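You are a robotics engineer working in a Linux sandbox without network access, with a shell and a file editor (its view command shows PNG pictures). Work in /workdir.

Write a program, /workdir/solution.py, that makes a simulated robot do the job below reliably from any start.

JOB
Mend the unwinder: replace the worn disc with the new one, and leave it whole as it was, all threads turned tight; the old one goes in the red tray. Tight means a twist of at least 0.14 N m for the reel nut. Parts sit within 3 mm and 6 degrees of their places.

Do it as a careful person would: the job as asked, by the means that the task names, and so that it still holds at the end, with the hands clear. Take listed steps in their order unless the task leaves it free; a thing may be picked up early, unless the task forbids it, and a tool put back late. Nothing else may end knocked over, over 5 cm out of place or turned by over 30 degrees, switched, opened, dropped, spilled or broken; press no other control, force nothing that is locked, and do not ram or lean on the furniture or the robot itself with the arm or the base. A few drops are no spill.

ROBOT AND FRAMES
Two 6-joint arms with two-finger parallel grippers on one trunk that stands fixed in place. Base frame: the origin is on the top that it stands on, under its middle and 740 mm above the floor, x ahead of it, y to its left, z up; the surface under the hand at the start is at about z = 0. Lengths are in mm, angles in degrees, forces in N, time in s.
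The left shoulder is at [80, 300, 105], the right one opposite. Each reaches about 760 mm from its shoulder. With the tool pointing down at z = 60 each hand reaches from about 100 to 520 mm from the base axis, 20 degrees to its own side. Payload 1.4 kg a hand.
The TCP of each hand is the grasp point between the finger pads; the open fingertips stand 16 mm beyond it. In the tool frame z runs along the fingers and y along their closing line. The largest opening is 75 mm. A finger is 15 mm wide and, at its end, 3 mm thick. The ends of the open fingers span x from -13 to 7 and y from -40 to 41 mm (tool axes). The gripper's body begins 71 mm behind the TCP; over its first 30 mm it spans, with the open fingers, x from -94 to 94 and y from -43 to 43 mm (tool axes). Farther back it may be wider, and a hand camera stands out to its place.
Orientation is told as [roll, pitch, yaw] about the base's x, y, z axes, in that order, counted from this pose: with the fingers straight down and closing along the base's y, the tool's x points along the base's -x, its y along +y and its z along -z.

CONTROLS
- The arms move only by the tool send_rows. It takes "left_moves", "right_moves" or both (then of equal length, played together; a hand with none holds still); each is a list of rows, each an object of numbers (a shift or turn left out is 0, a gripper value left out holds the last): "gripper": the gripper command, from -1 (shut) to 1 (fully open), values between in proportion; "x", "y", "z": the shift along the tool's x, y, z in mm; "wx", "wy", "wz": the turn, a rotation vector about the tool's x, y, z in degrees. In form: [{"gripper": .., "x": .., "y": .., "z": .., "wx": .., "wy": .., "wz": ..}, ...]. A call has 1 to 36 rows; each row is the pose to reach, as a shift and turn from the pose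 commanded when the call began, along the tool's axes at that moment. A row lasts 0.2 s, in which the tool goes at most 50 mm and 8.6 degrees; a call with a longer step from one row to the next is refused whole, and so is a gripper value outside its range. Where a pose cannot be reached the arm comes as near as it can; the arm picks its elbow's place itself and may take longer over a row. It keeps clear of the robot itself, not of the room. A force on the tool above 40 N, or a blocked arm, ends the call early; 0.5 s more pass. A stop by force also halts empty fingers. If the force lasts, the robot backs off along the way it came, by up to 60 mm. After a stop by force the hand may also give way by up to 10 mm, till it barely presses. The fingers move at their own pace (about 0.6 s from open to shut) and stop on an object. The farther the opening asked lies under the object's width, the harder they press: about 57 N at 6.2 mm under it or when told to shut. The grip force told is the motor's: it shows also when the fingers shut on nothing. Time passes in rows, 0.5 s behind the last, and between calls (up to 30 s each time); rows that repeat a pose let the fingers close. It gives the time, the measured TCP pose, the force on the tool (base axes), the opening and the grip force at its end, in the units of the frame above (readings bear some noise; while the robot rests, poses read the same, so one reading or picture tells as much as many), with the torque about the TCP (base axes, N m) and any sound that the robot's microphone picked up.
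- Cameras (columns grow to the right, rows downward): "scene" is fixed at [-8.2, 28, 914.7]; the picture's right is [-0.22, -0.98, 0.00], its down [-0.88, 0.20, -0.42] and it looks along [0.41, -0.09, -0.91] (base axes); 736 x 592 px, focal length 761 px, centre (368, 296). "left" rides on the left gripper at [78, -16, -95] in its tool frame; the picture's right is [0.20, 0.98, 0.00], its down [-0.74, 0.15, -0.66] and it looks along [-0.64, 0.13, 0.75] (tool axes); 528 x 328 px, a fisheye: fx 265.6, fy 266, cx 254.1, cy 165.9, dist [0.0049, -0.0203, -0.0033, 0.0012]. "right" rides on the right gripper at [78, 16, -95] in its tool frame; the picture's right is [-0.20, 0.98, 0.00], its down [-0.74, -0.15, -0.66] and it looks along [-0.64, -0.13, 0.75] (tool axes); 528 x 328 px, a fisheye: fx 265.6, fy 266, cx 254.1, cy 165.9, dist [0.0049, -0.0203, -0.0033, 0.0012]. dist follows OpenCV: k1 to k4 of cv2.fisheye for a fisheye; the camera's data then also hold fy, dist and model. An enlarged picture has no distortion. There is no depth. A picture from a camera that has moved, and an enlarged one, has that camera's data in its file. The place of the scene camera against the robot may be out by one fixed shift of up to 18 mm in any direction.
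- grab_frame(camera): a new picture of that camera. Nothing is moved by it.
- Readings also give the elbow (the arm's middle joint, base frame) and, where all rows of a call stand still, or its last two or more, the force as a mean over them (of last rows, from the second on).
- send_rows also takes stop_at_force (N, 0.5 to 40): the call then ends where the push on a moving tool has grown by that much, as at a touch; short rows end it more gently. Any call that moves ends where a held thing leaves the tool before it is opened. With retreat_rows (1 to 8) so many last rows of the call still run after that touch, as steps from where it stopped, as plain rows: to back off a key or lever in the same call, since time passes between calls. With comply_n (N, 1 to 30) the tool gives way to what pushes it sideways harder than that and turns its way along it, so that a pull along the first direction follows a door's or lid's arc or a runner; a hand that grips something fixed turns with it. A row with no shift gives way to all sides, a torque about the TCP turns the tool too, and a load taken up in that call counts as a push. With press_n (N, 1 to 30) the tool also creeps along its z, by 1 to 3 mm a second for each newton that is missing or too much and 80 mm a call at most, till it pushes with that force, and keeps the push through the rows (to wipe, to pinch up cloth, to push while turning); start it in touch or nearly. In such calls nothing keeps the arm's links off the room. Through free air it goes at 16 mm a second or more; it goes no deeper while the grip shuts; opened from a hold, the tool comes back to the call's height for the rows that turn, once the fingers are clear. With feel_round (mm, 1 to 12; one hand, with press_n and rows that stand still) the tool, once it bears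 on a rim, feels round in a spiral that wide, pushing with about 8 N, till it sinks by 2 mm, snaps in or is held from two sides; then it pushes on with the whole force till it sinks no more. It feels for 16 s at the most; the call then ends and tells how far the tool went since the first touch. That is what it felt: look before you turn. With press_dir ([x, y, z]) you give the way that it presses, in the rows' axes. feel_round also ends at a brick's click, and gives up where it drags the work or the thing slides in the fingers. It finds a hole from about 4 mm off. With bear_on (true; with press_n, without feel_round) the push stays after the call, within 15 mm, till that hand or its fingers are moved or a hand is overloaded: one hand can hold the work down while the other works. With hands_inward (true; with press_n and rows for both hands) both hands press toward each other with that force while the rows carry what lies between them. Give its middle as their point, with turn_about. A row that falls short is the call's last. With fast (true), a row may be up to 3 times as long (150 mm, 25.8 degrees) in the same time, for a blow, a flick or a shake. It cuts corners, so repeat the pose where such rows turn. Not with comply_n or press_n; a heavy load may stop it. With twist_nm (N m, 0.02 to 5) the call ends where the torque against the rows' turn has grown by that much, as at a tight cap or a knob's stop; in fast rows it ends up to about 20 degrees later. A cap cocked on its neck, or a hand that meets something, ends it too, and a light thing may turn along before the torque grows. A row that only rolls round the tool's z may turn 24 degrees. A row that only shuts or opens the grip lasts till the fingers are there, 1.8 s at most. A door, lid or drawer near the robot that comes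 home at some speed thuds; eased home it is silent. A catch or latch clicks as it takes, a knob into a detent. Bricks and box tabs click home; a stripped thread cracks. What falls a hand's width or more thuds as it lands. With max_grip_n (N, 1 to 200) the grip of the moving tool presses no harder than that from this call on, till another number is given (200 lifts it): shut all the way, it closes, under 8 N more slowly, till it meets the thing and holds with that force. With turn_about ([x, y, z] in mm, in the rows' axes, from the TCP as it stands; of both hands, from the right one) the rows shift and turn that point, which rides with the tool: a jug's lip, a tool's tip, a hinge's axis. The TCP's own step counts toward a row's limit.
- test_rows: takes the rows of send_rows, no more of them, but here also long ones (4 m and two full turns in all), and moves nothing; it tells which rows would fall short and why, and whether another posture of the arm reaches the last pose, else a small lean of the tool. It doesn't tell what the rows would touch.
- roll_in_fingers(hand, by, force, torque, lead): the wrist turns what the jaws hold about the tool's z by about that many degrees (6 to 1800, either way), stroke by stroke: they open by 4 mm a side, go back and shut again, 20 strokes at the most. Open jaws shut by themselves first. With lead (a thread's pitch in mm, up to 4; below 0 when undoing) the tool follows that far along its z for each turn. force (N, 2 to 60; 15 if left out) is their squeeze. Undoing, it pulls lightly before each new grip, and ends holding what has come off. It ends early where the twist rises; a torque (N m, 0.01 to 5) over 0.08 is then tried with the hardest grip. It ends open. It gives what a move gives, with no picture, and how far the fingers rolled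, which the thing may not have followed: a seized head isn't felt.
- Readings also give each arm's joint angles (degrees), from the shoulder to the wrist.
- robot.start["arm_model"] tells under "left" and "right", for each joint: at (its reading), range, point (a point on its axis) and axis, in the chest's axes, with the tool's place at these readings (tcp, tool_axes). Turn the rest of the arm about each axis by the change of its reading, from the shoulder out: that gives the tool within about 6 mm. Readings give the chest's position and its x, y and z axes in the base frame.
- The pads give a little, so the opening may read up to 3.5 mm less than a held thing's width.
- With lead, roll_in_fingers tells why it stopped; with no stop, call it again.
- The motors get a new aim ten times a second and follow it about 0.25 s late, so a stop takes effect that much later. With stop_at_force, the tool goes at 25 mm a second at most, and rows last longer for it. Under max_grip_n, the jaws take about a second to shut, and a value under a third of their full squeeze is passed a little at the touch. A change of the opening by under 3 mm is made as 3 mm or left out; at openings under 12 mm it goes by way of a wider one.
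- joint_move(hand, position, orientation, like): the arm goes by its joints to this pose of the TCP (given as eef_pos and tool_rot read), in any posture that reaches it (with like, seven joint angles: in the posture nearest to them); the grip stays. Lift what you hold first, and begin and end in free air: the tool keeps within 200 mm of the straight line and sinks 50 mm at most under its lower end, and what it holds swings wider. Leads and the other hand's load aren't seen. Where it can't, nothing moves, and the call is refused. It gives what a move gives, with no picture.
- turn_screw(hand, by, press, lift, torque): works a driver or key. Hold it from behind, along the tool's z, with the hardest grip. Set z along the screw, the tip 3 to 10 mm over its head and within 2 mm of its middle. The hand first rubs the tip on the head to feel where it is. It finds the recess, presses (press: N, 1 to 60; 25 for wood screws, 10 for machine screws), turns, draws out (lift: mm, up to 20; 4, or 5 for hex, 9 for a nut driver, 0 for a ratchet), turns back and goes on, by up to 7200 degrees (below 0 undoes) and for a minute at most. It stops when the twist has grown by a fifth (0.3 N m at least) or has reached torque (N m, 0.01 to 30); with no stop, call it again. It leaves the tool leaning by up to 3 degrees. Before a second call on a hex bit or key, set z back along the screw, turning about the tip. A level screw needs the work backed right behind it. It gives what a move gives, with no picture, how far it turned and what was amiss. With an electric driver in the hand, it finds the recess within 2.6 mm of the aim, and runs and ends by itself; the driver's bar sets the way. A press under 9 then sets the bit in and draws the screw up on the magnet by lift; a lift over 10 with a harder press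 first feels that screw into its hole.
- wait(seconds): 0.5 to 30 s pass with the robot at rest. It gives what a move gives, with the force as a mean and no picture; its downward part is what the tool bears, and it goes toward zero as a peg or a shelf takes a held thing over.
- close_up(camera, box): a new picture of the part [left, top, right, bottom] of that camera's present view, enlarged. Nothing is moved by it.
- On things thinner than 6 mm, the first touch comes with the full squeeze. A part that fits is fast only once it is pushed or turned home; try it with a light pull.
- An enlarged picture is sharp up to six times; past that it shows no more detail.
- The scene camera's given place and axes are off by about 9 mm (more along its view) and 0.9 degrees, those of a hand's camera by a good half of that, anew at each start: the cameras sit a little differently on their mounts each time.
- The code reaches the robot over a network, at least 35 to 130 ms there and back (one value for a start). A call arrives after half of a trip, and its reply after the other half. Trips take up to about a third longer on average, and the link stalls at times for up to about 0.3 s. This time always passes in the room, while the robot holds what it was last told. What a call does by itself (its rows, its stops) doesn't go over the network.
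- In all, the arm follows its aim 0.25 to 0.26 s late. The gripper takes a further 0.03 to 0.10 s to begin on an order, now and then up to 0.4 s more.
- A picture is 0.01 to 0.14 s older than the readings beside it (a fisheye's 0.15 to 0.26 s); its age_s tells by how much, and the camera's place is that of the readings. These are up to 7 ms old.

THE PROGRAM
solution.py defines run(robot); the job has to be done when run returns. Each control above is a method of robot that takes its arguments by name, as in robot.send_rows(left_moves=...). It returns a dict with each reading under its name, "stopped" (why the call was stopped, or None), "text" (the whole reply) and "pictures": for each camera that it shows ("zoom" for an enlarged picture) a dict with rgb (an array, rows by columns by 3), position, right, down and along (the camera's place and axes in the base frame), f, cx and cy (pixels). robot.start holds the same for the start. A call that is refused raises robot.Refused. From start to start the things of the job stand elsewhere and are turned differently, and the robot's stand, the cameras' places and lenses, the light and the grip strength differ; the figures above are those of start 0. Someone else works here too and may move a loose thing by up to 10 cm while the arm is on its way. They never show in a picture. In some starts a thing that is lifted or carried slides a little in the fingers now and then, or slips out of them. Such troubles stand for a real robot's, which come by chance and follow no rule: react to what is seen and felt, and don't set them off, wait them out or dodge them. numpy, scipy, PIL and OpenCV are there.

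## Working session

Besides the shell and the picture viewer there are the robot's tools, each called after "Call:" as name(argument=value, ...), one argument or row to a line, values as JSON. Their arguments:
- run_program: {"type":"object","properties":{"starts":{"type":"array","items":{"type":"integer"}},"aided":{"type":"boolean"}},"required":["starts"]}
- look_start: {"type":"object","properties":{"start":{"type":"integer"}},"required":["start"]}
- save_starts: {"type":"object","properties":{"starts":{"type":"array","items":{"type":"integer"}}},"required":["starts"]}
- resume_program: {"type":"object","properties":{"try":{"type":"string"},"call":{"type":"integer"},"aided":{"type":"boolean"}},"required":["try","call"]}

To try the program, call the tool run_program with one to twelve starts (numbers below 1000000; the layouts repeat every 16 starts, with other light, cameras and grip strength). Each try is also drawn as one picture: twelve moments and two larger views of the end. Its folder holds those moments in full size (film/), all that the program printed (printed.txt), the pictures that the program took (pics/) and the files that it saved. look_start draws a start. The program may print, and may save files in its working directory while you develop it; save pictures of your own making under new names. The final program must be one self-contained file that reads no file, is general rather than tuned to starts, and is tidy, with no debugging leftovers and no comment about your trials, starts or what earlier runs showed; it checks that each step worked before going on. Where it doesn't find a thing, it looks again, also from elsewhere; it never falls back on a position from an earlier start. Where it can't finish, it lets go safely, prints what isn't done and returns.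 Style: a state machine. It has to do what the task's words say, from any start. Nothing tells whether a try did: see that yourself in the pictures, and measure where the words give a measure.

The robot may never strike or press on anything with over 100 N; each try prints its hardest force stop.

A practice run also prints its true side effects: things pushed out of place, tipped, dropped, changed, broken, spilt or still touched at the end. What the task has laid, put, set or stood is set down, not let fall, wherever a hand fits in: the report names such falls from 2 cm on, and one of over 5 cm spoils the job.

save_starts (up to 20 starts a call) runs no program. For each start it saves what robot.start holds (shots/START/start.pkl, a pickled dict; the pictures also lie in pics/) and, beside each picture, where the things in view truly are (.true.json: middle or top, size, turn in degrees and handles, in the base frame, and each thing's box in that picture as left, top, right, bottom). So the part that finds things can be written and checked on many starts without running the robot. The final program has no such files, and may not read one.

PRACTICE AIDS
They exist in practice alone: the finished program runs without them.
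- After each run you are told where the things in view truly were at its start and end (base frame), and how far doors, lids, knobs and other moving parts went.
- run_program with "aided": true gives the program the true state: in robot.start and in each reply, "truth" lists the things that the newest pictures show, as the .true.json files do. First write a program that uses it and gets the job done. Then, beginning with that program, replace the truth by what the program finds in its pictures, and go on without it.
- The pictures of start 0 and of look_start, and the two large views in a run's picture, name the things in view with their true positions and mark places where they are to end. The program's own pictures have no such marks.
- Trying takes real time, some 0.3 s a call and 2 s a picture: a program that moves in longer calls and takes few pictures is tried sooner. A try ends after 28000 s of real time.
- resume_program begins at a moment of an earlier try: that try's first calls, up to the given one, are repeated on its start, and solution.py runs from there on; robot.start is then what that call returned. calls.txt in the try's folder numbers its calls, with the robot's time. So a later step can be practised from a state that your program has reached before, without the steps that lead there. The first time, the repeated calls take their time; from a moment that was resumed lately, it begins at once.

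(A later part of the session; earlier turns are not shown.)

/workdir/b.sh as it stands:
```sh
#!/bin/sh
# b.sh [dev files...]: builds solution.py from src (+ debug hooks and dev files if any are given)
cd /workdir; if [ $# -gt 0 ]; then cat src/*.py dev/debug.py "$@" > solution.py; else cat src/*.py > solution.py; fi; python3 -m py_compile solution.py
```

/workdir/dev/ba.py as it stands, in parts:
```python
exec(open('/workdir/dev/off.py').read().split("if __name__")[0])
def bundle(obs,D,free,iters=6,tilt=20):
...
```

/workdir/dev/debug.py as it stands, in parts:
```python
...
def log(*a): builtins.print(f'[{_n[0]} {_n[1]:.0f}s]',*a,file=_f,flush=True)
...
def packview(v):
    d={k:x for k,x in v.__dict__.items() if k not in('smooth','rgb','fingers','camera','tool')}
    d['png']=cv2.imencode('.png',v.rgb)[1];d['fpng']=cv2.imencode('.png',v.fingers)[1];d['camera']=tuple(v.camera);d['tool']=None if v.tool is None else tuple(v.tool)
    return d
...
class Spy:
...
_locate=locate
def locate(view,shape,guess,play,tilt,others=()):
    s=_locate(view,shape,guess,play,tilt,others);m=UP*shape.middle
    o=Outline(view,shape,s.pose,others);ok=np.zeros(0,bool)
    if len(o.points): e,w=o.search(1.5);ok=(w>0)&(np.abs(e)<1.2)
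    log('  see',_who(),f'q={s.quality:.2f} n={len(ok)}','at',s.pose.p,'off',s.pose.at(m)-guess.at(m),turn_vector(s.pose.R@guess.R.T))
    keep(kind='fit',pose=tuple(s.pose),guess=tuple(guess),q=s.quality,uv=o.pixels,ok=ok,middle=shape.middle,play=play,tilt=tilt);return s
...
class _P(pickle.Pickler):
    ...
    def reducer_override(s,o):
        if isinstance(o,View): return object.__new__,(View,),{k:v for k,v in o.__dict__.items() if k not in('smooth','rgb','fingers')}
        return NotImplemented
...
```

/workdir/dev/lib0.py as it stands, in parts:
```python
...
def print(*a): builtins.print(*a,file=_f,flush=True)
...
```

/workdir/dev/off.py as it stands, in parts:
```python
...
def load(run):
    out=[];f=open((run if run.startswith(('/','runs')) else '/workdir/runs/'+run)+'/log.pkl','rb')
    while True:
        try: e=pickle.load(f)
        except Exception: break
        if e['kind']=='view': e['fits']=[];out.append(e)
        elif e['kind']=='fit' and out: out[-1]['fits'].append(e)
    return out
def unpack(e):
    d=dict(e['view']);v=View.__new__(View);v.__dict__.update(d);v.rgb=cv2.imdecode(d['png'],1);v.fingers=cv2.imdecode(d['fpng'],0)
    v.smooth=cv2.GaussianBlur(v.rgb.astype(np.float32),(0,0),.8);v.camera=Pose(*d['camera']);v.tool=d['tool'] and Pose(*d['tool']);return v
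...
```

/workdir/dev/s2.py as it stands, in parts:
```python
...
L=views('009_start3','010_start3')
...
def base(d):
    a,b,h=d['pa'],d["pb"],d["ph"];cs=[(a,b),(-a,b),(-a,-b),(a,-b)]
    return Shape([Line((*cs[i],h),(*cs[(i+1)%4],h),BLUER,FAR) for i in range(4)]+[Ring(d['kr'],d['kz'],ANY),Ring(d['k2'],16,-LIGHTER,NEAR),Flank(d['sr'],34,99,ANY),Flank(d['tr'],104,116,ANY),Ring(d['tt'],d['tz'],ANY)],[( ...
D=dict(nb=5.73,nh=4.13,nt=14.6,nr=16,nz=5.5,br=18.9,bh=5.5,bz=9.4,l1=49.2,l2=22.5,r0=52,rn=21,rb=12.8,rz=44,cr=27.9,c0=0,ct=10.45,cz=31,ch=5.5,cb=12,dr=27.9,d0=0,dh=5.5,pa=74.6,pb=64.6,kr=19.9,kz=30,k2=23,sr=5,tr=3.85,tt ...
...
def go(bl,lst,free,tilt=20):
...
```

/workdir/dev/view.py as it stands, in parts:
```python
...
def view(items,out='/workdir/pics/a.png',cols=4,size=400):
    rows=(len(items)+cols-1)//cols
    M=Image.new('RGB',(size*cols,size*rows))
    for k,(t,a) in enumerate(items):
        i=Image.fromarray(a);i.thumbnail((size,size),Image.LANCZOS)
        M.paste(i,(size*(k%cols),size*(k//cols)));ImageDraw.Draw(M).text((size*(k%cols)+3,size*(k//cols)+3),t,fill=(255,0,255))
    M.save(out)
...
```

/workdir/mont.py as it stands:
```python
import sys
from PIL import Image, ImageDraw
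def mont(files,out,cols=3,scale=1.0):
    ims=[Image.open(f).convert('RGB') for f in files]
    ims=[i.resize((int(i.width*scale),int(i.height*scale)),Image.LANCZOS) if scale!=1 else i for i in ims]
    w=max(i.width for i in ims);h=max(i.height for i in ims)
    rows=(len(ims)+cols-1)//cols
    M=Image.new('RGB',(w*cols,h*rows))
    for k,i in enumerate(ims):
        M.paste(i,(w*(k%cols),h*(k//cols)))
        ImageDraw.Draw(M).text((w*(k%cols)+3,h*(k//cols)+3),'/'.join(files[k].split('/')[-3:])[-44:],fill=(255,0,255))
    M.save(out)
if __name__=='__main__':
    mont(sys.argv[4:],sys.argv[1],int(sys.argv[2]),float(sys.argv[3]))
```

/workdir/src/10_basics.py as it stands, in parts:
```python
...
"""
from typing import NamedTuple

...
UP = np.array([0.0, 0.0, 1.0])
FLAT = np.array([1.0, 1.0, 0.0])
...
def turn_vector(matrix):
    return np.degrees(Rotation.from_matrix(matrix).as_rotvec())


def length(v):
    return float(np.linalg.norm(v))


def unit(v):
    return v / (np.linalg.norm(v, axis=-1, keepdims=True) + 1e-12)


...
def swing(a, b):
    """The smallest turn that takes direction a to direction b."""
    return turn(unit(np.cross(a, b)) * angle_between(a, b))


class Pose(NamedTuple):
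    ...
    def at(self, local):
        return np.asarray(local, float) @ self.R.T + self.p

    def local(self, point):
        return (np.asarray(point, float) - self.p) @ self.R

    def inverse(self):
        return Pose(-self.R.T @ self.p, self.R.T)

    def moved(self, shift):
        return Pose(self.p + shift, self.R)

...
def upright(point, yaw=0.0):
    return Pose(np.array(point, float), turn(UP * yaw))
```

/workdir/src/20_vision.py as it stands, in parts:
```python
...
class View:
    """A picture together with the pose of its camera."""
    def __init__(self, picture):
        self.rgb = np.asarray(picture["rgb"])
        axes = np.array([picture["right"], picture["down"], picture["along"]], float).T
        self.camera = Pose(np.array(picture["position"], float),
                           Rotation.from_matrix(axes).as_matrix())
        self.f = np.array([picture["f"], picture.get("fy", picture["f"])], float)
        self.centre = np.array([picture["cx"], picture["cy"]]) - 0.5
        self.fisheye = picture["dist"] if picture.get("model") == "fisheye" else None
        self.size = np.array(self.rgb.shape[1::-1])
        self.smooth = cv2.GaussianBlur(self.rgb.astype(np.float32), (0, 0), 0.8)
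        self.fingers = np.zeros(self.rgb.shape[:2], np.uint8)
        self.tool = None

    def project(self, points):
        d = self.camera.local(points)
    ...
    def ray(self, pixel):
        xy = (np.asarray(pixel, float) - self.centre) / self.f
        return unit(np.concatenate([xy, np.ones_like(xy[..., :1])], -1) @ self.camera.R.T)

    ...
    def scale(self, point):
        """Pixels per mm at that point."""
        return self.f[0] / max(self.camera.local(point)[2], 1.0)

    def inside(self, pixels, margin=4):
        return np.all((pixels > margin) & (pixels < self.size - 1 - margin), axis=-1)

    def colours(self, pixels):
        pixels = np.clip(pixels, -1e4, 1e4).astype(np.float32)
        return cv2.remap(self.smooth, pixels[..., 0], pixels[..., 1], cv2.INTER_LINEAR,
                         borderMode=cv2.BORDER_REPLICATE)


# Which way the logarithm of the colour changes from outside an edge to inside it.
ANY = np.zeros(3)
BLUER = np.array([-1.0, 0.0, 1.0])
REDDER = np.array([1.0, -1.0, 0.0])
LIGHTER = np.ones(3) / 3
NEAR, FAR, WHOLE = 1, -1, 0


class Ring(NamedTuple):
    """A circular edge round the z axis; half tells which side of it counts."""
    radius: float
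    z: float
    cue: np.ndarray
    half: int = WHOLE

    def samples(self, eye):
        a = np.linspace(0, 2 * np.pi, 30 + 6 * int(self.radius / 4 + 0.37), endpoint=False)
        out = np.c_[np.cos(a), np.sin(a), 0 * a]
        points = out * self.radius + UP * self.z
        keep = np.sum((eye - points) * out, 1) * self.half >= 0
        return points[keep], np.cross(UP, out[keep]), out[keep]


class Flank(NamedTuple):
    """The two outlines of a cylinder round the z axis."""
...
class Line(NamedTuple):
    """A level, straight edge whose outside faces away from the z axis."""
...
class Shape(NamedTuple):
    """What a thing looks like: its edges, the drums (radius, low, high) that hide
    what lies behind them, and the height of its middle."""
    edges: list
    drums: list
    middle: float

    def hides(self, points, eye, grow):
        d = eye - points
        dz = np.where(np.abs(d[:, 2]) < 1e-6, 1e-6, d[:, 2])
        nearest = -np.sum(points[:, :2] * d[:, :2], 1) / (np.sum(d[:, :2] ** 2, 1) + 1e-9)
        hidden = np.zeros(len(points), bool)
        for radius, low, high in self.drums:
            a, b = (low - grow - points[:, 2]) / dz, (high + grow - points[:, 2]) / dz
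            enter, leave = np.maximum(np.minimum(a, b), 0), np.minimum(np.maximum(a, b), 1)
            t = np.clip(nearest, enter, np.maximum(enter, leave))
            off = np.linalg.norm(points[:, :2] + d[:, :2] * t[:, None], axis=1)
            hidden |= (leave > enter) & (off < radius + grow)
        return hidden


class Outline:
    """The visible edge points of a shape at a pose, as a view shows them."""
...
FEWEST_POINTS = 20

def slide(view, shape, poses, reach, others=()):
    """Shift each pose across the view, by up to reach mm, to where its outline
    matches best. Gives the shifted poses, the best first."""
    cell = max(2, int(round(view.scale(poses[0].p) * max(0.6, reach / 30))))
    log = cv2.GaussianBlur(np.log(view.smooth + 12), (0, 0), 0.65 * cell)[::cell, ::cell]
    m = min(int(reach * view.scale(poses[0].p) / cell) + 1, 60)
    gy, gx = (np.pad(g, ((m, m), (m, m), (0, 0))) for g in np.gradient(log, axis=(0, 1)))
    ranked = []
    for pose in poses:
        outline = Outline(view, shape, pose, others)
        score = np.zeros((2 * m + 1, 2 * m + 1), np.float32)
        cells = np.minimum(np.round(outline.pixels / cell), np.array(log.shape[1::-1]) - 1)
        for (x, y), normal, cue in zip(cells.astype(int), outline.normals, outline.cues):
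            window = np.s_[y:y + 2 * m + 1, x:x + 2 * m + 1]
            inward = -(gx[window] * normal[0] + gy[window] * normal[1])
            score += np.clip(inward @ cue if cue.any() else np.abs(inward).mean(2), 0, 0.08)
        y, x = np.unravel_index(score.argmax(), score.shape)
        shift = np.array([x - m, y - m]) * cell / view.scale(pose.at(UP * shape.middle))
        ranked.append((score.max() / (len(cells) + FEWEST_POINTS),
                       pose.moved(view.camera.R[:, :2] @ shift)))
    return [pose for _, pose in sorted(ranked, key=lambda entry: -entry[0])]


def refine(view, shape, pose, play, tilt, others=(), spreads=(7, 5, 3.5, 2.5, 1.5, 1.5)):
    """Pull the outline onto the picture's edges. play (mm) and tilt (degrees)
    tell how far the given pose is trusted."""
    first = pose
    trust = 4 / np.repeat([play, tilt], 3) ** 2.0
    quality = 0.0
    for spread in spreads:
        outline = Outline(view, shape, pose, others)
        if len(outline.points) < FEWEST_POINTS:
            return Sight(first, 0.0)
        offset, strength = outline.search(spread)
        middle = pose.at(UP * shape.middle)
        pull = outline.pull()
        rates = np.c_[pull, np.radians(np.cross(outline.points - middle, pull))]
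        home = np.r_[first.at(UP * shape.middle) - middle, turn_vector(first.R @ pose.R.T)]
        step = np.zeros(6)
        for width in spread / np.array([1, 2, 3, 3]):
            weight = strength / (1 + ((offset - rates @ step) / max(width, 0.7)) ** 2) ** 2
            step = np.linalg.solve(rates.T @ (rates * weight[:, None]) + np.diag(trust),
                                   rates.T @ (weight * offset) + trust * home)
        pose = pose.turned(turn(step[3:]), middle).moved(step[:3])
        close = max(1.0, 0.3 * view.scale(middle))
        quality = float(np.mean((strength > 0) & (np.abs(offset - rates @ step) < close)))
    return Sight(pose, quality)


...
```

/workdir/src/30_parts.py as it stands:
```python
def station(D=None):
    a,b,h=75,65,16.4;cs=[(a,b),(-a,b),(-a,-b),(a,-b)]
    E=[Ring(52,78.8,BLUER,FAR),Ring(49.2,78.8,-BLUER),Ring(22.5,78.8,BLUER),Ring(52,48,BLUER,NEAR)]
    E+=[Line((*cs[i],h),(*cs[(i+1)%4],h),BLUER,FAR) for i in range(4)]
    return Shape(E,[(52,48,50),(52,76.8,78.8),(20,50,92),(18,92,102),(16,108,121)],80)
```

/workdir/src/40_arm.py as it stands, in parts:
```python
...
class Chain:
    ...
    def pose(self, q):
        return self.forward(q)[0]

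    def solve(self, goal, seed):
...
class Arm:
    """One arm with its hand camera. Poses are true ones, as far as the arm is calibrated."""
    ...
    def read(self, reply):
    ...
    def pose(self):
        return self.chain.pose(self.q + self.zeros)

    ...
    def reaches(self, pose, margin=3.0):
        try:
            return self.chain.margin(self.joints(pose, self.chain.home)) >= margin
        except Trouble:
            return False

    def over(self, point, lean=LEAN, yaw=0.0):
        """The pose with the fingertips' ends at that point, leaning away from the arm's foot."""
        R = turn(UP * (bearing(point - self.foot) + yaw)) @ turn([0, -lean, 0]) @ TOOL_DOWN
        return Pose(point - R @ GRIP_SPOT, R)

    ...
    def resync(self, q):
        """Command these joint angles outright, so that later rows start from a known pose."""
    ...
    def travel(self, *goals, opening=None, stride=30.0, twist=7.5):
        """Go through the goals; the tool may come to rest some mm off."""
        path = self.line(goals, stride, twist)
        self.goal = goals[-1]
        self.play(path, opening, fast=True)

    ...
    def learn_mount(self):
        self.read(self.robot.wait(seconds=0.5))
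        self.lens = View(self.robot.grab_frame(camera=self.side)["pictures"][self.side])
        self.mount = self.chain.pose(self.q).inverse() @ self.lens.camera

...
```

View /workdir/pics/a.png

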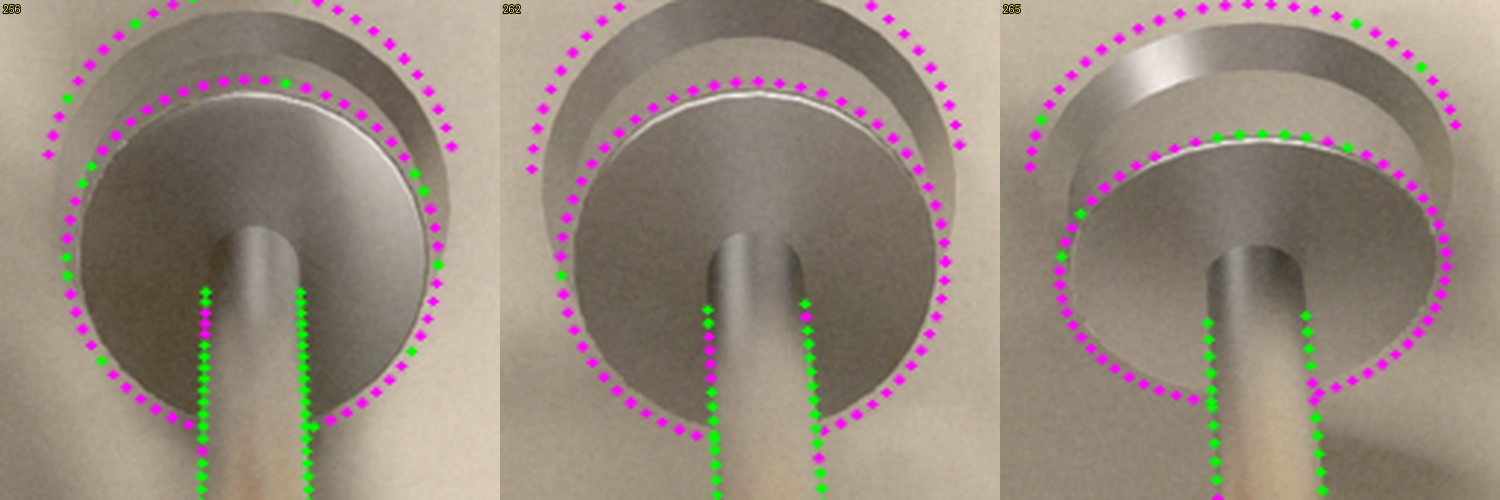

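```bash
cd /workdir && cat > dev/s3.py <<'E'
exec(open('/workdir/dev/s2.py').read().split('go(nut')[0])
D.update(pa=74.8,pb=64.9,tz=118.6,tr=3.9,dr=27.95,cr=27.95,br=18.95,kr=18.6,k2=21.9)
go(None,[(c,0) for c in(255,256,258,259,261,262,264,265)]+[(c,1) for c in(216,217,219,220,222,223,225,226)]+[(c,2) for c in(179,180,182,183,185,186)]+[(c,3) for c in(147,150,153,154)]+[(c,4) for c in(116,119,122,123)],'pa pb ph kr kz k2 sr tr tt tz z3 z4 dr cr br rn rz',2)
# eyelet
R=[]
for c,u in((264,(192,380)),(265,(50,381))):
    v=unpack(L[c]);P=locate(v,base(D),st,4,2).pose;R.append((P.local(v.camera.p),v.ray(np.array(u)*528/700)@P.R))
v=unpack(L[255]);P=locate(v,base(D),st,4,2).pose;R.append((P.local(v.camera.p),v.ray(np.array([46,84])*528/320)@P.R))
N=[np.eye(3)-np.outer(d,d) for _,d in R];print('eyelet ring centre',np.linalg.solve(sum(N),sum(n@c for n,(c,_) in zip(N,R))))
E
python3 dev/s3.py; python3 mont.py pics/a.png 4 0.54 shots/{0,1,2,3,4,5,6,7,8,9,10,11,12,13,14,15}/pics/*scene.png
```

```text
[ 286.6  -123.95    0.22] [-0. -0.  1.]
{'pa': '74.95~0.02', 'pb': '65.07~0.02', 'ph': '15.95~0.03', 'kr': '18.69~0.01', 'kz': '29.65~0.03', 'k2': '21.59~0.02', 'sr': '4.96~0.00', 'tr': '3.88~0.01', 'tt': '2.95~0.00', 'tz': '118.52~0.02', 'z3': '47.57~0.03', 'z4': '82.80~0.03', 'dr': '27.91~0.01', 'cr': '27.94~0.01', 'br': '19.06~0.01', 'rn': '21.06~0.01', 'rz': '44.60~0.01'} q [0.9  0.88 0.8  0.8  0.88 0.87 0.82 0.76 0.86 0.88 0.81 0.89 0.81 0.78 0.76 0.69 0.84 0.88 0.84 0.92 0.79 0.92 0.79 0.84 0.87 0.84 0.86 0.92 0.92 0.97]
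   [(255, 288.0, -123.4, 0.6, 0.2), (256, 288.0, -123.8, 1.0, 0.1), (258, 288.2, -124.1, 0.5, 0.1), (259, 287.9, -124.1, 0.7, 0.1), (261, 288.0, -123.5, 0.2, 0.1), (262, 288.0, -123.5, 0.2, 0.0), (264, 287.1, -123.1, 0.7, 0.0), (265, 286.9, -123.2, 0.8, 0.0), (216, 287.4, -123.8, 0.7, 0.1)]
eyelet ring centre [63.92 53.1  57.99]
```

View /workdir/pics/a.png

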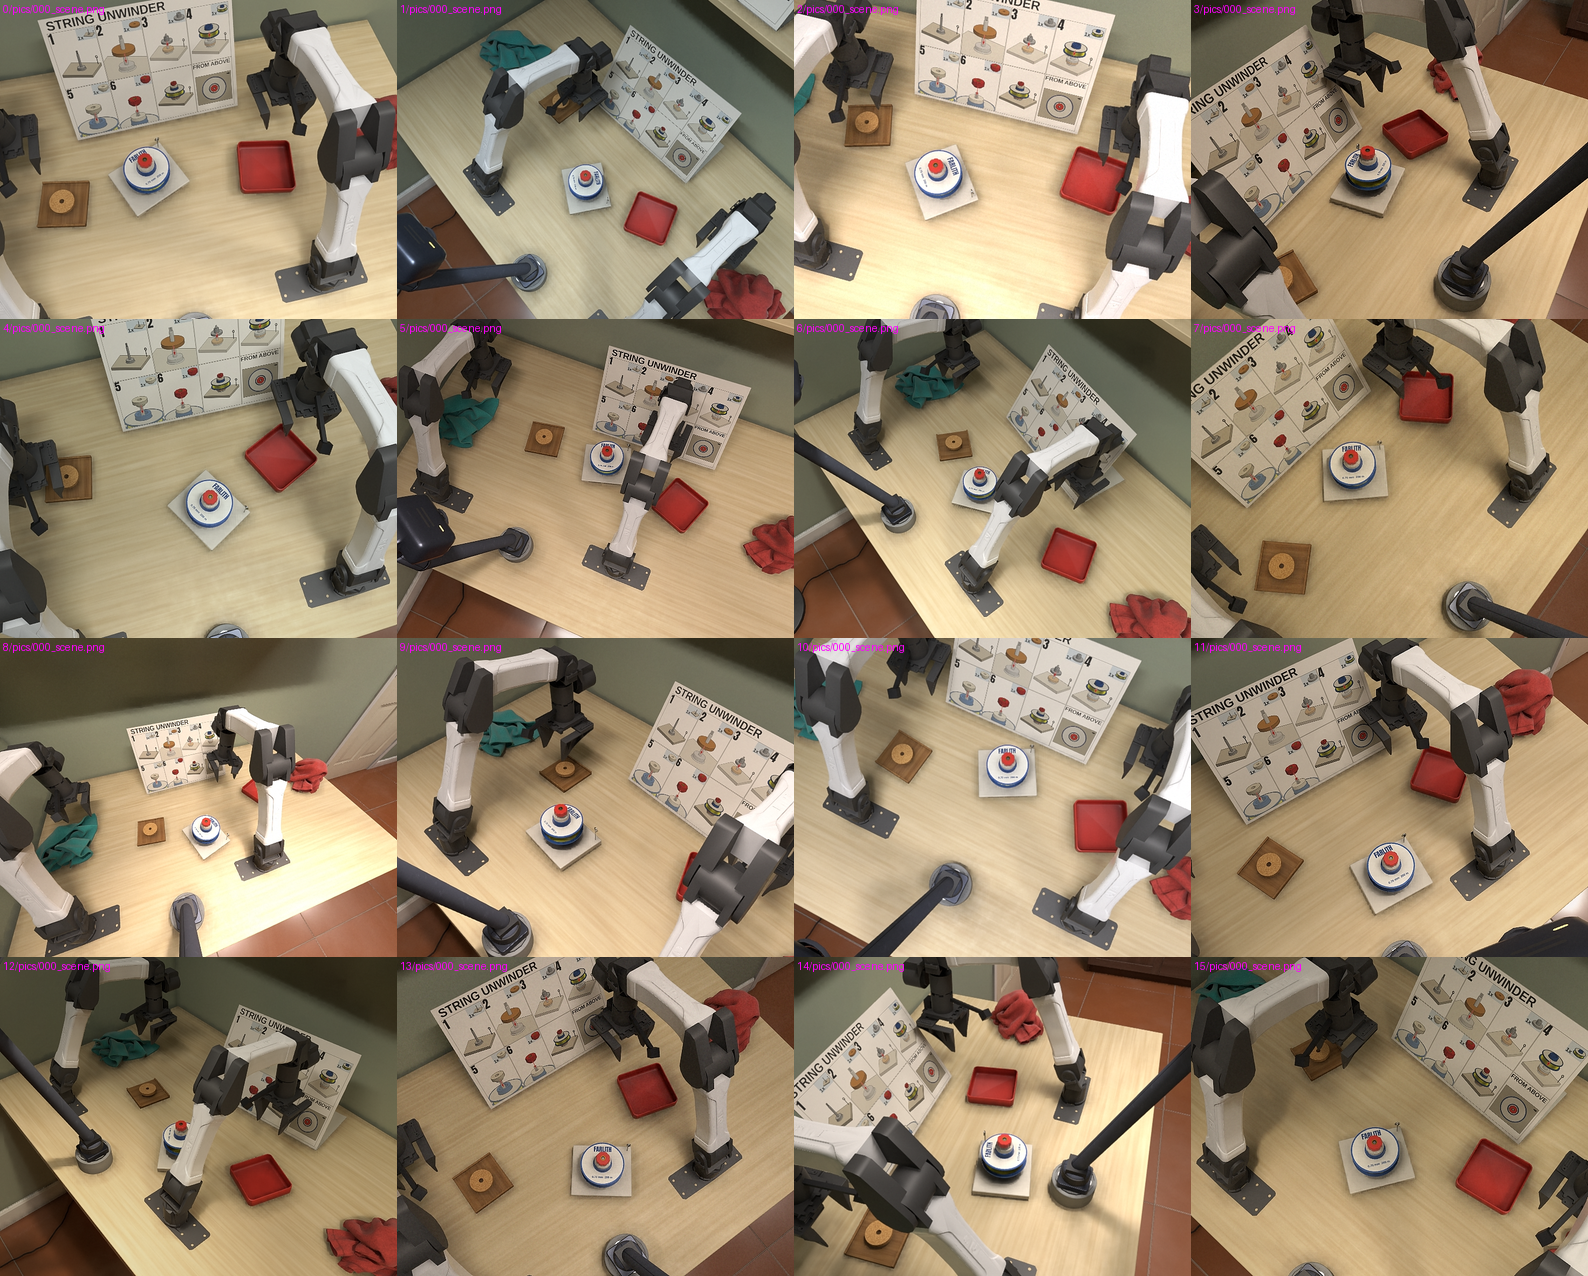

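```bash
cd /workdir && cat > dev/e9.py <<'E'
def run(robot):
    robot=Spy(robot);A=Arm(robot,'right',robot.start['arm_model']['right'],robot.start);A.learn_mount();A.resync(A.q)
    A.travel(A.over(A.foot+[300,0,140],20));log(A.chain.range.T);seen=set()
    def ok(*P):
        o=A.chain.pose(A.command).inverse();rows=[dict(zip(("x","y","z","wx","wy","wz"),np.r_[(o@p).p,turn_vector((o@p).R)].tolist())) for p in P]
        r=robot.test_rows(right_moves=rows);k=''.join(c for c in r['text'] if not c.isdigit())[:60]
        if k not in seen: seen.add(k);log({k:v for k,v in r.items() if k!='truth'})
        return 'short' not in r['text']
    for lean in(0,20,40):
        for z in(8,135):
            for yaw in(0,45,80):
                out=''
                for r in range(140,301,20):
                    P=A.over(A.foot+[r,0,z],lean,yaw);out+=f" {r}:{'.+'[ok(P)]}{'.+'[A.reaches(P)]}"
                far=max([r for r in range(140,700,10) if A.reaches(A.over(A.foot+[r,0,z],lean,yaw))],default=0)
                log(lean,z,yaw,out,'far',far)
    for z in (8,140):
      log('post',z,[(x,y,ok(A.over(np.array([250,-50,140.])),A.over(np.array([x,y,z])))) for x,y in((60,-100),(60,-70),(80,-50),(80,0),(100,0),(120,0),(140,0),(100,50),(130,50))])
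E
./b.sh dev/e9.py
```

```text
(no output)
```

Call:
run_program(
  starts=[0],
  aided=true,
)

```text
start 0: the program ran to its end; ended at 22 s after 184 calls; force stops 0; side effects: none; picture: runs/012_start0/film.png
truly, at the start (base frame, mm): unwinder base middle [370.0, 29.0, 59.0], turned -66.0 degrees; new disc middle [352.0, 233.0, 21.0], turned 79.0 degrees; string reel middle [370.0, 29.0, 70.0], turned -66.0 degrees; centring bush middle [370.0, 29.0, 93.0], turned -66.0 degrees; reel nut middle [370.0, 29.0, 112.0], turned -66.0 degrees; worn disc middle [370.0, 29.0, 35.0], turned -66.0 degrees; red tray top [337.0, -252.0, 4.0], turned 79.0 degrees; spares board middle [352.0, 233.0, 8.0], turned -101.0 degrees; red tray middle [337.0, -252.0, 15.0], turned -101.0 degrees; towel middle [355.0, 529.0, 22.0], its own corners [[264.0, 512.0, 4.0], [318.0, 578.0, 4.0], [304.0, 613.0, 13.0], [484.0, 438.0, 10.0]], 25% lying open; red t-shirt middle [367.0, -594.0, 32.0], its own corners (two of the hem, then the upper outer ends) [[446.0, -590.0, 1.0], [374.0, -598.0, 1.0], [318.0, -496.0, 1.0], [422.0, -671.0, 1.0]], the middle of its top edge [283.0, -572.0, 5.0], 21% lying open; unwinder leaflet middle [615.0, -23.0, 133.0], turned -88.0 degrees
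truly, at the end (base frame, mm): unwinder base middle [370.0, 29.0, 59.0], turned -66.0 degrees; new disc middle [352.0, 233.0, 21.0], turned 79.0 degrees; string reel middle [370.0, 29.0, 70.0], turned -66.0 degrees; centring bush middle [370.0, 29.0, 93.0], turned -66.0 degrees; reel nut middle [370.0, 29.0, 112.0], turned -66.0 degrees; worn disc middle [370.0, 29.0, 35.0], turned -66.0 degrees; red tray top [337.0, -252.0, 4.0], turned 79.0 degrees; spares board middle [352.0, 233.0, 8.0], turned -101.0 degrees; red tray middle [337.0, -252.0, 15.0], turned -101.0 degrees; towel middle [355.0, 529.0, 22.0], its own corners [[264.0, 512.0, 4.0], [318.0, 578.0, 4.0], [304.0, 613.0, 13.0], [484.0, 438.0, 10.0]], 25% lying open; red t-shirt middle [367.0, -594.0, 32.0], its own corners (two of the hem, then the upper outer ends) [[446.0, -590.0, 1.0], [374.0, -598.0, 1.0], [318.0, -496.0, 1.0], [422.0, -671.0, 1.0]], the middle of its top edge [283.0, -572.0, 5.0], 21% lying open; unwinder leaflet middle [615.0, -23.0, 133.0], turned -88.0 degrees
```

```bash
cd /workdir && cut -c1-420 runs/012_start0/log.txt
```

```text
[4 3s]   r travel<run<<module> p [ 351.2 -296.3  156.1] miss [-4.3  3.6  0.7] [ 0.8  1.9 -0.1] dq [ 0.3  0.9 -1.2  2.3 -0.6  0.6] F [1.8 1.3 1.5] Mz -0.01 w 75.0 0.0
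[4 3s] [[-148.  -88.    2.  -88.    2. -118.]
 [ 173.  118.  175.   88.  178.  118.]]
[5 3s] {'stopped': None, 'text': "right hand would fall short: row 1 (row 1: the arm would meet the robot's body; short by 28.0 mm and 3.0 degrees; no clear posture reaches the last pose from here; it does with the tool turned by [-11.0, 11.0, 0.0] degrees about the base axes)", 'right hand would fall short': "row 1 (row 1: the arm would meet the robot's body; short by 28.0 mm and 3.0 degrees; no clear posture reache
[6 3s] {'stopped': None, 'text': 'every row is in reach', 'every row is in reach': '', 'pictures': {}}
[13 3s] 0 8 0  140:.+ 160:++ 180:++ 200:++ 220:++ 240:++ 260:++ 280:++ 300:++ far 450
[22 3s] 0 8 45  140:++ 160:++ 180:++ 200:++ 220:++ 240:++ 260:++ 280:++ 300:++ far 470
[31 3s] 0 8 80  140:++ 160:++ 180:++ 200:++ 220:++ 240:++ 260:++ 280:++ 300:++ far 490
[40 3s] 0 135 0  140:++ 160:++ 180:++ 200:++ 220:++ 240:++ 260:++ 280:++ 300:++ far 310
[49 3s] 0 135 45  140:+. 160:++ 180:++ 200:++ 220:++ 240:++ 260:++ 280:++ 300:++ far 320
[58 3s] 0 135 80  140:+. 160:+. 180:++ 200:++ 220:++ 240:++ 260:++ 280:++ 300:++ far 340
[67 3s] 20 8 0  140:.+ 160:.+ 180:.+ 200:.+ 220:++ 240:++ 260:++ 280:++ 300:++ far 550
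[76 3s] 20 8 45  140:++ 160:++ 180:++ 200:++ 220:++ 240:++ 260:++ 280:++ 300:++ far 540
[85 3s] 20 8 80  140:++ 160:++ 180:++ 200:++ 220:++ 240:++ 260:++ 280:++ 300:++ far 510
[94 3s] 20 135 0  140:++ 160:++ 180:++ 200:++ 220:++ 240:++ 260:++ 280:++ 300:++ far 490
[103 3s] 20 135 45  140:++ 160:++ 180:++ 200:++ 220:++ 240:++ 260:++ 280:++ 300:++ far 460
[104 3s] {'stopped': None, 'text': 'right hand would fall short: row 1 (row 1: joint 4 at its end (1 is at the shoulder); short by 5.0 mm and 2.0 degrees; no clear posture reaches the last pose from here; it does with the tool turned by [-2.0, -14.0, -5.0] degrees about the base axes)', 'right hand would fall short': 'row 1 (row 1: joint 4 at its end (1 is at the shoulder); short by 5.0 mm and 2.0 degrees; no clear p
[112 3s] 20 135 80  140:.. 160:+. 180:++ 200:++ 220:++ 240:++ 260:++ 280:++ 300:++ far 380
[121 3s] 40 8 0  140:.+ 160:.+ 180:.+ 200:.+ 220:++ 240:++ 260:++ 280:++ 300:++ far 650
[130 3s] 40 8 45  140:.+ 160:.+ 180:++ 200:++ 220:++ 240:++ 260:++ 280:++ 300:++ far 600
[139 3s] 40 8 80  140:+. 160:++ 180:++ 200:++ 220:++ 240:++ 260:++ 280:++ 300:++ far 520
[148 3s] 40 135 0  140:.+ 160:.+ 180:++ 200:++ 220:++ 240:++ 260:++ 280:++ 300:++ far 590
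[157 3s] 40 135 45  140:++ 160:++ 180:++ 200:++ 220:++ 240:++ 260:++ 280:++ 300:++ far 550
[166 3s] 40 135 80  140:.. 160:.. 180:.. 200:.. 220:+. 240:+. 260:+. 280:++ 300:++ far 370
[175 3s] post 8 [(60, -100, False), (60, -70, False), (80, -50, False), (80, 0, False), (100, 0, False), (120, 0, True), (140, 0, True), (100, 50, True), (130, 50, True)]
[184 3s] post 140 [(60, -100, True), (60, -70, True), (80, -50, True), (80, 0, True), (100, 0, True), (120, 0, True), (140, 0, True), (100, 50, True), (130, 50, True)]
```

```bash
cd /workdir && python3 - <<'E'
import re
s=open('src/10_basics.py').read()
s=s.replace("from typing import NamedTuple","from dataclasses import dataclass\nfrom typing import NamedTuple")
s+='''

def apart(a, b):
    """How far apart points are, seen from above."""
    return np.linalg.norm((a - b) * FLAT, axis=-1)


def square_grid(reach, step):
    ticks = np.arange(-int(reach / step), int(reach / step) + 1) * step
    return np.dstack(np.meshgrid(ticks, ticks)).reshape(-1, 2)
'''
open('src/10_basics.py','w').write(s)

s=open('src/20_vision.py').read()
s=s.replace("        self.tool = None\n","        self.tool = None\n        self.slope_maps = {}\n")
s=s.replace('''        return self.f[0] / max(self.camera.local(point)[2], 1.0)
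''','''        d = self.camera.local(point)
        return self.f[0] / max(d[2] if self.fisheye is None else length(d), 1.0)
''')
s=s.replace('''    def colours(self, pixels):
        pixels = np.clip(pixels, -1e4, 1e4).astype(np.float32)
        return cv2.remap(self.smooth, pixels[..., 0], pixels[..., 1], cv2.INTER_LINEAR,
                         borderMode=cv2.BORDER_REPLICATE)
''','''    def colours(self, pixels):
        pixels = np.clip(pixels, -1e4, 1e4).astype(np.float32)
        return cv2.remap(self.smooth, pixels, None, cv2.INTER_LINEAR,
                         borderMode=cv2.BORDER_REPLICATE)

    def slopes(self, pixels, blur):
        """How the colour's logarithm changes along x and along y within blur pixels."""
        blur = 2 ** (round(2 * np.log2(max(blur, 1.5))) / 2)
        if blur not in self.slope_maps:
            log = cv2.GaussianBlur(np.log(self.smooth + 12), (0, 0), 0.65 * blur) * np.float32(blur)
            self.slope_maps[blur] = np.gradient(log, axis=(1, 0))
        pixels = np.clip(pixels, -1e4, 1e4).astype(np.float32)
        return [cv2.remap(m, pixels, None, cv2.INTER_LINEAR) for m in self.slope_maps[blur]]
''')
s=s.replace('''    half: int = WHOLE

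    def samples(self, eye):
        a = np.linspace''','''    half: int = WHOLE

    def raised(self, by):
        return self._replace(z=self.z + by)

    def samples(self, eye):
        a = np.linspace''')
s=s.replace('''    def samples(self, eye):
        n = max(3,''','''    def raised(self, by):
        return self._replace(low=self.low + by, high=self.high + by)

    def samples(self, eye):
        n = max(3,''')
s=s.replace('''    what lies behind them, and the height of its middle."""
    edges: list
    drums: list
    middle: float
''','''    what lies behind them, the height of its middle, how far it reaches from there,
    and the turn after which it looks the same (0 if it is round)."""
    edges: list
    drums: list
    middle: float
    extent: float = 0.0
    period: float = 0.0

    def turns(self, pose, step=12.0):
        """The pose in all its turns that look different."""
        return [pose @ upright([0, 0, 0], yaw) for yaw in np.arange(0, max(self.period, 1), step)]
''')
a=s.index('def slide(');b=s.index('def refine(')
s=s[:a]+'''def slide(view, shape, pose, shifts, step, others=()):
    """Try the pose at these shifts, step mm apart. Gives the best score and its pose."""
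    outline = Outline(view, shape, pose, others)
    count = len(outline.points)
    if count < FEWEST_POINTS:
        return 0.0, pose
    some = np.linspace(0, count - 1, min(count, 70)).astype(int)
    gx, gy = view.slopes(view.project(outline.points[some, None] + shifts),
                         step * view.scale(pose.at(UP * shape.middle)))
    nx, ny = outline.normals[some].T[:, :, None, None]
    cues = outline.cues[some, :, None]
    inward, sideways = -(gx * nx + gy * ny), gx * ny - gy * nx
    plain = np.abs(inward).mean(2) - np.abs(sideways).mean(2)
    cued = (inward @ cues - np.abs(sideways @ cues))[..., 0]
    score = np.clip(np.where(cues.any(1), cued, plain), -0.03, 0.08).mean(0)
    return score.max() * count / (count + FEWEST_POINTS), pose.moved(shifts[score.argmax()])


def best_of(scored, count):
    return [pose for _, pose in sorted(scored, key=lambda entry: -entry[0])[:count]]


'''+s[b:]
a=s.index('def locate(')
s=s[:a]+'''def locate(view, shape, guess, play, tilt, others=(), any_turn=False):
    """Find a shape that lies within about play mm and tilt degrees of the guess."""
    middle = guess.at(UP * shape.middle)
    away = unit(middle - view.camera.p)
    across = (swing(view.camera.axis, away) @ view.camera.R)[:, :2]
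    step = max(0.6, play / 18, 1.5 / view.scale(middle))
    shifts = square_grid(play, step) @ across.T
    if any_turn:
        turned = [slide(view, shape, pose, shifts, step, others) for pose in shape.turns(guess, 6)]
        guess = Pose(guess.p, best_of(turned, 1)[0].R)
    depths = np.linspace(-play, play, 2 * min(int(play / 5), 4) + 1) if play >= 5 else [0.0]
    scored = [slide(view, shape, guess.moved(away * d), shifts, step, others) for d in depths]
    sights = [refine(view, shape, start, 2 * play, tilt, others)
              for start in best_of(scored, 2) + [guess]]
    return max(sights, key=lambda sight: sight.quality)


TILE = 100.0
TABLE_TILES = [np.array([x, y, 0.0]) for x in np.arange(100, 601, TILE)
               for y in np.arange(-600, 601, TILE)]


def scan(view, shape, postures, others=()):
    """The likeliest poses of a shape anywhere on the table, in one of these postures."""
    step = float(np.clip(shape.extent / 14, 2.5, 5.0))
    shifts = square_grid(TILE / 2, step) @ np.eye(3)[:2]
    scored = [slide(view, shape, posture.moved(tile), shifts, step, others)
              for tile in TABLE_TILES if view.inside(view.project(tile), -20)
              for posture in postures]
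    likely = []
    for pose in best_of(scored, 40):
        if all(apart(pose.p, other.p) > 25 for other in likely):
            likely.append(pose)
    return likely[:3]
'''
open('src/20_vision.py','w').write(s)

open('src/30_parts.py','w').write('''

# ---------------------------------------------------------------- the things

@dataclass(eq=False)
class Part:
    """A part that goes on the spindle. Heights count from its underside."""
    name: str
    shape: Shape
    seat: float  # its height over the table in the whole unwinder
    hold: float  # where the fingertips take it
    width: float  # how wide it is there
    lean: float = 20.0  # upright, the hand could not lift it off the spindle

    @property
    def radius(self):
        return max(radius for radius, _, _ in self.shape.drums)

    @property
    def height(self):
        return max(high for _, _, high in self.shape.drums)


def oblong(a, b, z, cue, half):
    corners = [(a, b, z), (-a, b, z), (-a, -b, z), (a, -b, z)]
    return [Line(corners[i - 1], corners[i], cue, half) for i in range(4)]


DISC = Shape([Ring(27.9, 9, ANY), Ring(27.9, 0, ANY, NEAR), Ring(5.5, 9, ANY),
              Flank(27.9, 0, 9, ANY)], [(27.9, 0, 9)], 5, 33)
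DISC_LEAN = 40.0  # so that the spindle's tip passes in front of the palm
WORN_DISC = Part("worn disc", DISC, 30.0, 1.5, 54.0, DISC_LEAN)
NEW_DISC = Part("new disc", DISC, 30.0, 2.8, 54.0, DISC_LEAN)
CARRIER = Part("reel hub", Shape(
    [Ring(27.9, 9, ANY), Ring(27.9, 0, ANY, NEAR), Ring(10.45, 31, ANY), Ring(5.5, 31, -LIGHTER),
     Flank(12, 11, 27, ANY)],
    [(27.9, 0, 9), (12, 9, 27), (10.45, 27, 31)], 15, 36), 39.0, 14.0, 22.7)
REEL = Part("reel", Shape(
    [Ring(52, 30.8, BLUER, FAR), Ring(49.2, 30.8, -BLUER), Ring(22.5, 30.8, BLUER),
     Ring(51.9, 0, BLUER, NEAR), Ring(12.8, 44.3, -LIGHTER)],
    [(51.8, 0, 2), (52, 28.8, 30.8), (21, 2, 44.3)], 25, 60), 47.7, 34.5, 41.0)
BUSH = Part("centring bush", Shape(
    [Ring(18.95, 19.4, ANY), Ring(5.5, 19.4, ANY), Ring(18.95, 9.4, ANY, NEAR),
     Flank(18.95, 10, 19, ANY)],
    [(11, 0, 9.4), (18.95, 9.4, 19.4)], 14, 25), 82.9, 12.0, 36.2)
NUT = Part("reel nut", Shape(
    [Ring(5.74, 18, -REDDER), Ring(4.13, 18, -LIGHTER), Ring(14.6, 18, REDDER, FAR),
     Ring(16, 5.5, REDDER, NEAR), Flank(16, 5.5, 17, REDDER)],
    [(10, 0, 5.5), (14.6, 5.5, 18)], 12, 22), 103.0, 5.0, 30.0)
WORN_STACK = [WORN_DISC, CARRIER, REEL, BUSH, NUT]
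MENDED_STACK = [NEW_DISC, CARRIER, REEL, BUSH, NUT]

SPINDLE_TIP = 118.5
PITCH = 1.25
BARE_UNWINDER = Shape(
    oblong(75, 65, 16, BLUER, FAR)
    + [Ring(18.7, 29.7, ANY), Ring(21.6, 16, -LIGHTER, NEAR), Flank(4.96, 34, 99, ANY),
       Flank(3.88, 104, 116, ANY), Ring(2.95, SPINDLE_TIP, ANY)],
    [(18.7, 16, 29.7), (4.96, 30, 101), (3.88, 101, 116.5)], 70, 85, 180)
TRAY = Shape(oblong(65, 65, 29, REDDER, FAR) + oblong(59, 59, 2, REDDER, NEAR), [], 15, 90, 90)
TRAY_FLOOR = 4.0
BOARD_TOP = 16.0


def unwinder(stack):
    """The shape of the unwinder with these parts on its spindle."""
    edges = [edge.raised(part.seat) for part in stack for edge in part.shape.edges]
    drums = [(radius, low + part.seat, high + part.seat)
             for part in stack for radius, low, high in part.shape.drums]
    return BARE_UNWINDER._replace(edges=BARE_UNWINDER.edges + edges,
                                  drums=BARE_UNWINDER.drums + drums)
''')
s=open('dev/off.py').read().replace("v.fingers=cv2.imdecode(d['fpng'],0)","v.fingers=cv2.imdecode(d['fpng'],0);v.slope_maps={}")
open('dev/off.py','w').write(s)
s=open('dev/debug.py').read().replace("'fingers',","'fingers','slope_maps',").replace("('smooth','rgb','fingers')","('smooth','rgb','fingers','slope_maps')").replace("others=()):\n    s=_locate(view,shape,guess,play,tilt,others)","others=(),any_turn=False):\n    s=_locate(view,shape,guess,play,tilt,others,any_turn)")
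open('dev/debug.py','w').write(s)
E
cat > dev/s4.py <<'E'
exec(open('/workdir/dev/ba.py').read())
import json
it=[]
for s in range(16):
    S=pickle.load(open(f'shots/{s}/start.pkl','rb'));T={}
    for f in glob.glob(f'shots/{s}/pics/*.true.json'):
        j=json.load(open(f));j=j if isinstance(j,list) else j.get('things',j)
        T.update({t['name']:np.array(t['centre']) for t in j if 'centre' in t})
    v=View(S['pictures']['scene']);o=f'{s} '
    for n,sh,ps in(('unwinder base',REEL.shape,[upright(UP*48)]),('red tray',TRAY,TRAY.turns(upright([0,0,0]),15)),('new disc',DISC,[upright(UP*16)])):
        t=time.time();c=scan(v,sh,ps);o+=f'| {n[:8]} {[int(apart(p.p,T[n])) for p in c] if n in T else None} {time.time()-t:.1f}s '
    print(o)
E
python3 dev/s4.py
```

```text
0 | unwinder [34, 394, 180] 0.3s | red tray [42, 368, 387] 1.2s | new disc [36, 448, 177] 0.7s 
1 | unwinder [15, 661, 290] 0.3s | red tray [20, 348, 312] 1.3s | new disc [446, 313, 357] 0.7s 
2 | unwinder [4, 436, 229] 0.3s | red tray [12, 564, 268] 1.1s | new disc [2, 469, 216] 0.6s 
3 | unwinder [20, 178, 366] 0.2s | red tray [26, 69, 211] 1.0s | new disc [669, 366, 502] 0.6s 
4 | unwinder [13, 432, 556] 0.3s | red tray [16, 385, 48] 1.1s | new disc [19, 376, 520] 0.7s 
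5 | unwinder [17, 102, 311] 0.3s | red tray [17, 483, 471] 1.4s | new disc [18, 533, 232] 0.8s 
6 | unwinder [16, 281, 324] 0.3s | red tray [11, 523, 244] 1.4s | new disc [18, 167, 308] 0.8s 
7 | unwinder [21, 429, 188] 0.2s | red tray [24, 527, 13] 1.0s | new disc [15, 286, 460] 0.5s 
8 | unwinder [13, 638, 291] 0.3s | red tray [10, 535, 868] 1.3s | new disc [20, 237, 402] 0.7s 
9 | unwinder [11, 305, 366] 0.2s | red tray [507, 811, 472] 1.0s | new disc [18, 222, 429] 0.6s 
10 | unwinder [11, 636, 184] 0.3s | red tray [10, 253, 19] 1.2s | new disc [9, 464, 289] 0.6s 
11 | unwinder [23, 516, 315] 0.2s | red tray [27, 25, 485] 1.1s | new disc [23, 400, 282] 0.7s 
12 | unwinder [14, 468, 367] 0.3s | red tray [9, 493, 288] 1.5s | new disc [19, 544, 192] 0.9s 
13 | unwinder [31, 537, 347] 0.3s | red tray [36, 45, 527] 1.3s | new disc [31, 256, 269] 0.7s 
14 | unwinder [2, 478, 546] 0.3s | red tray [11, 554, 399] 1.1s | new disc [1, 337, 597] 0.6s 
15 | unwinder [2, 450, 290] 0.2s | red tray [4, 760, 809] 1.1s | new disc [495, 5, 299] 0.6s 
```

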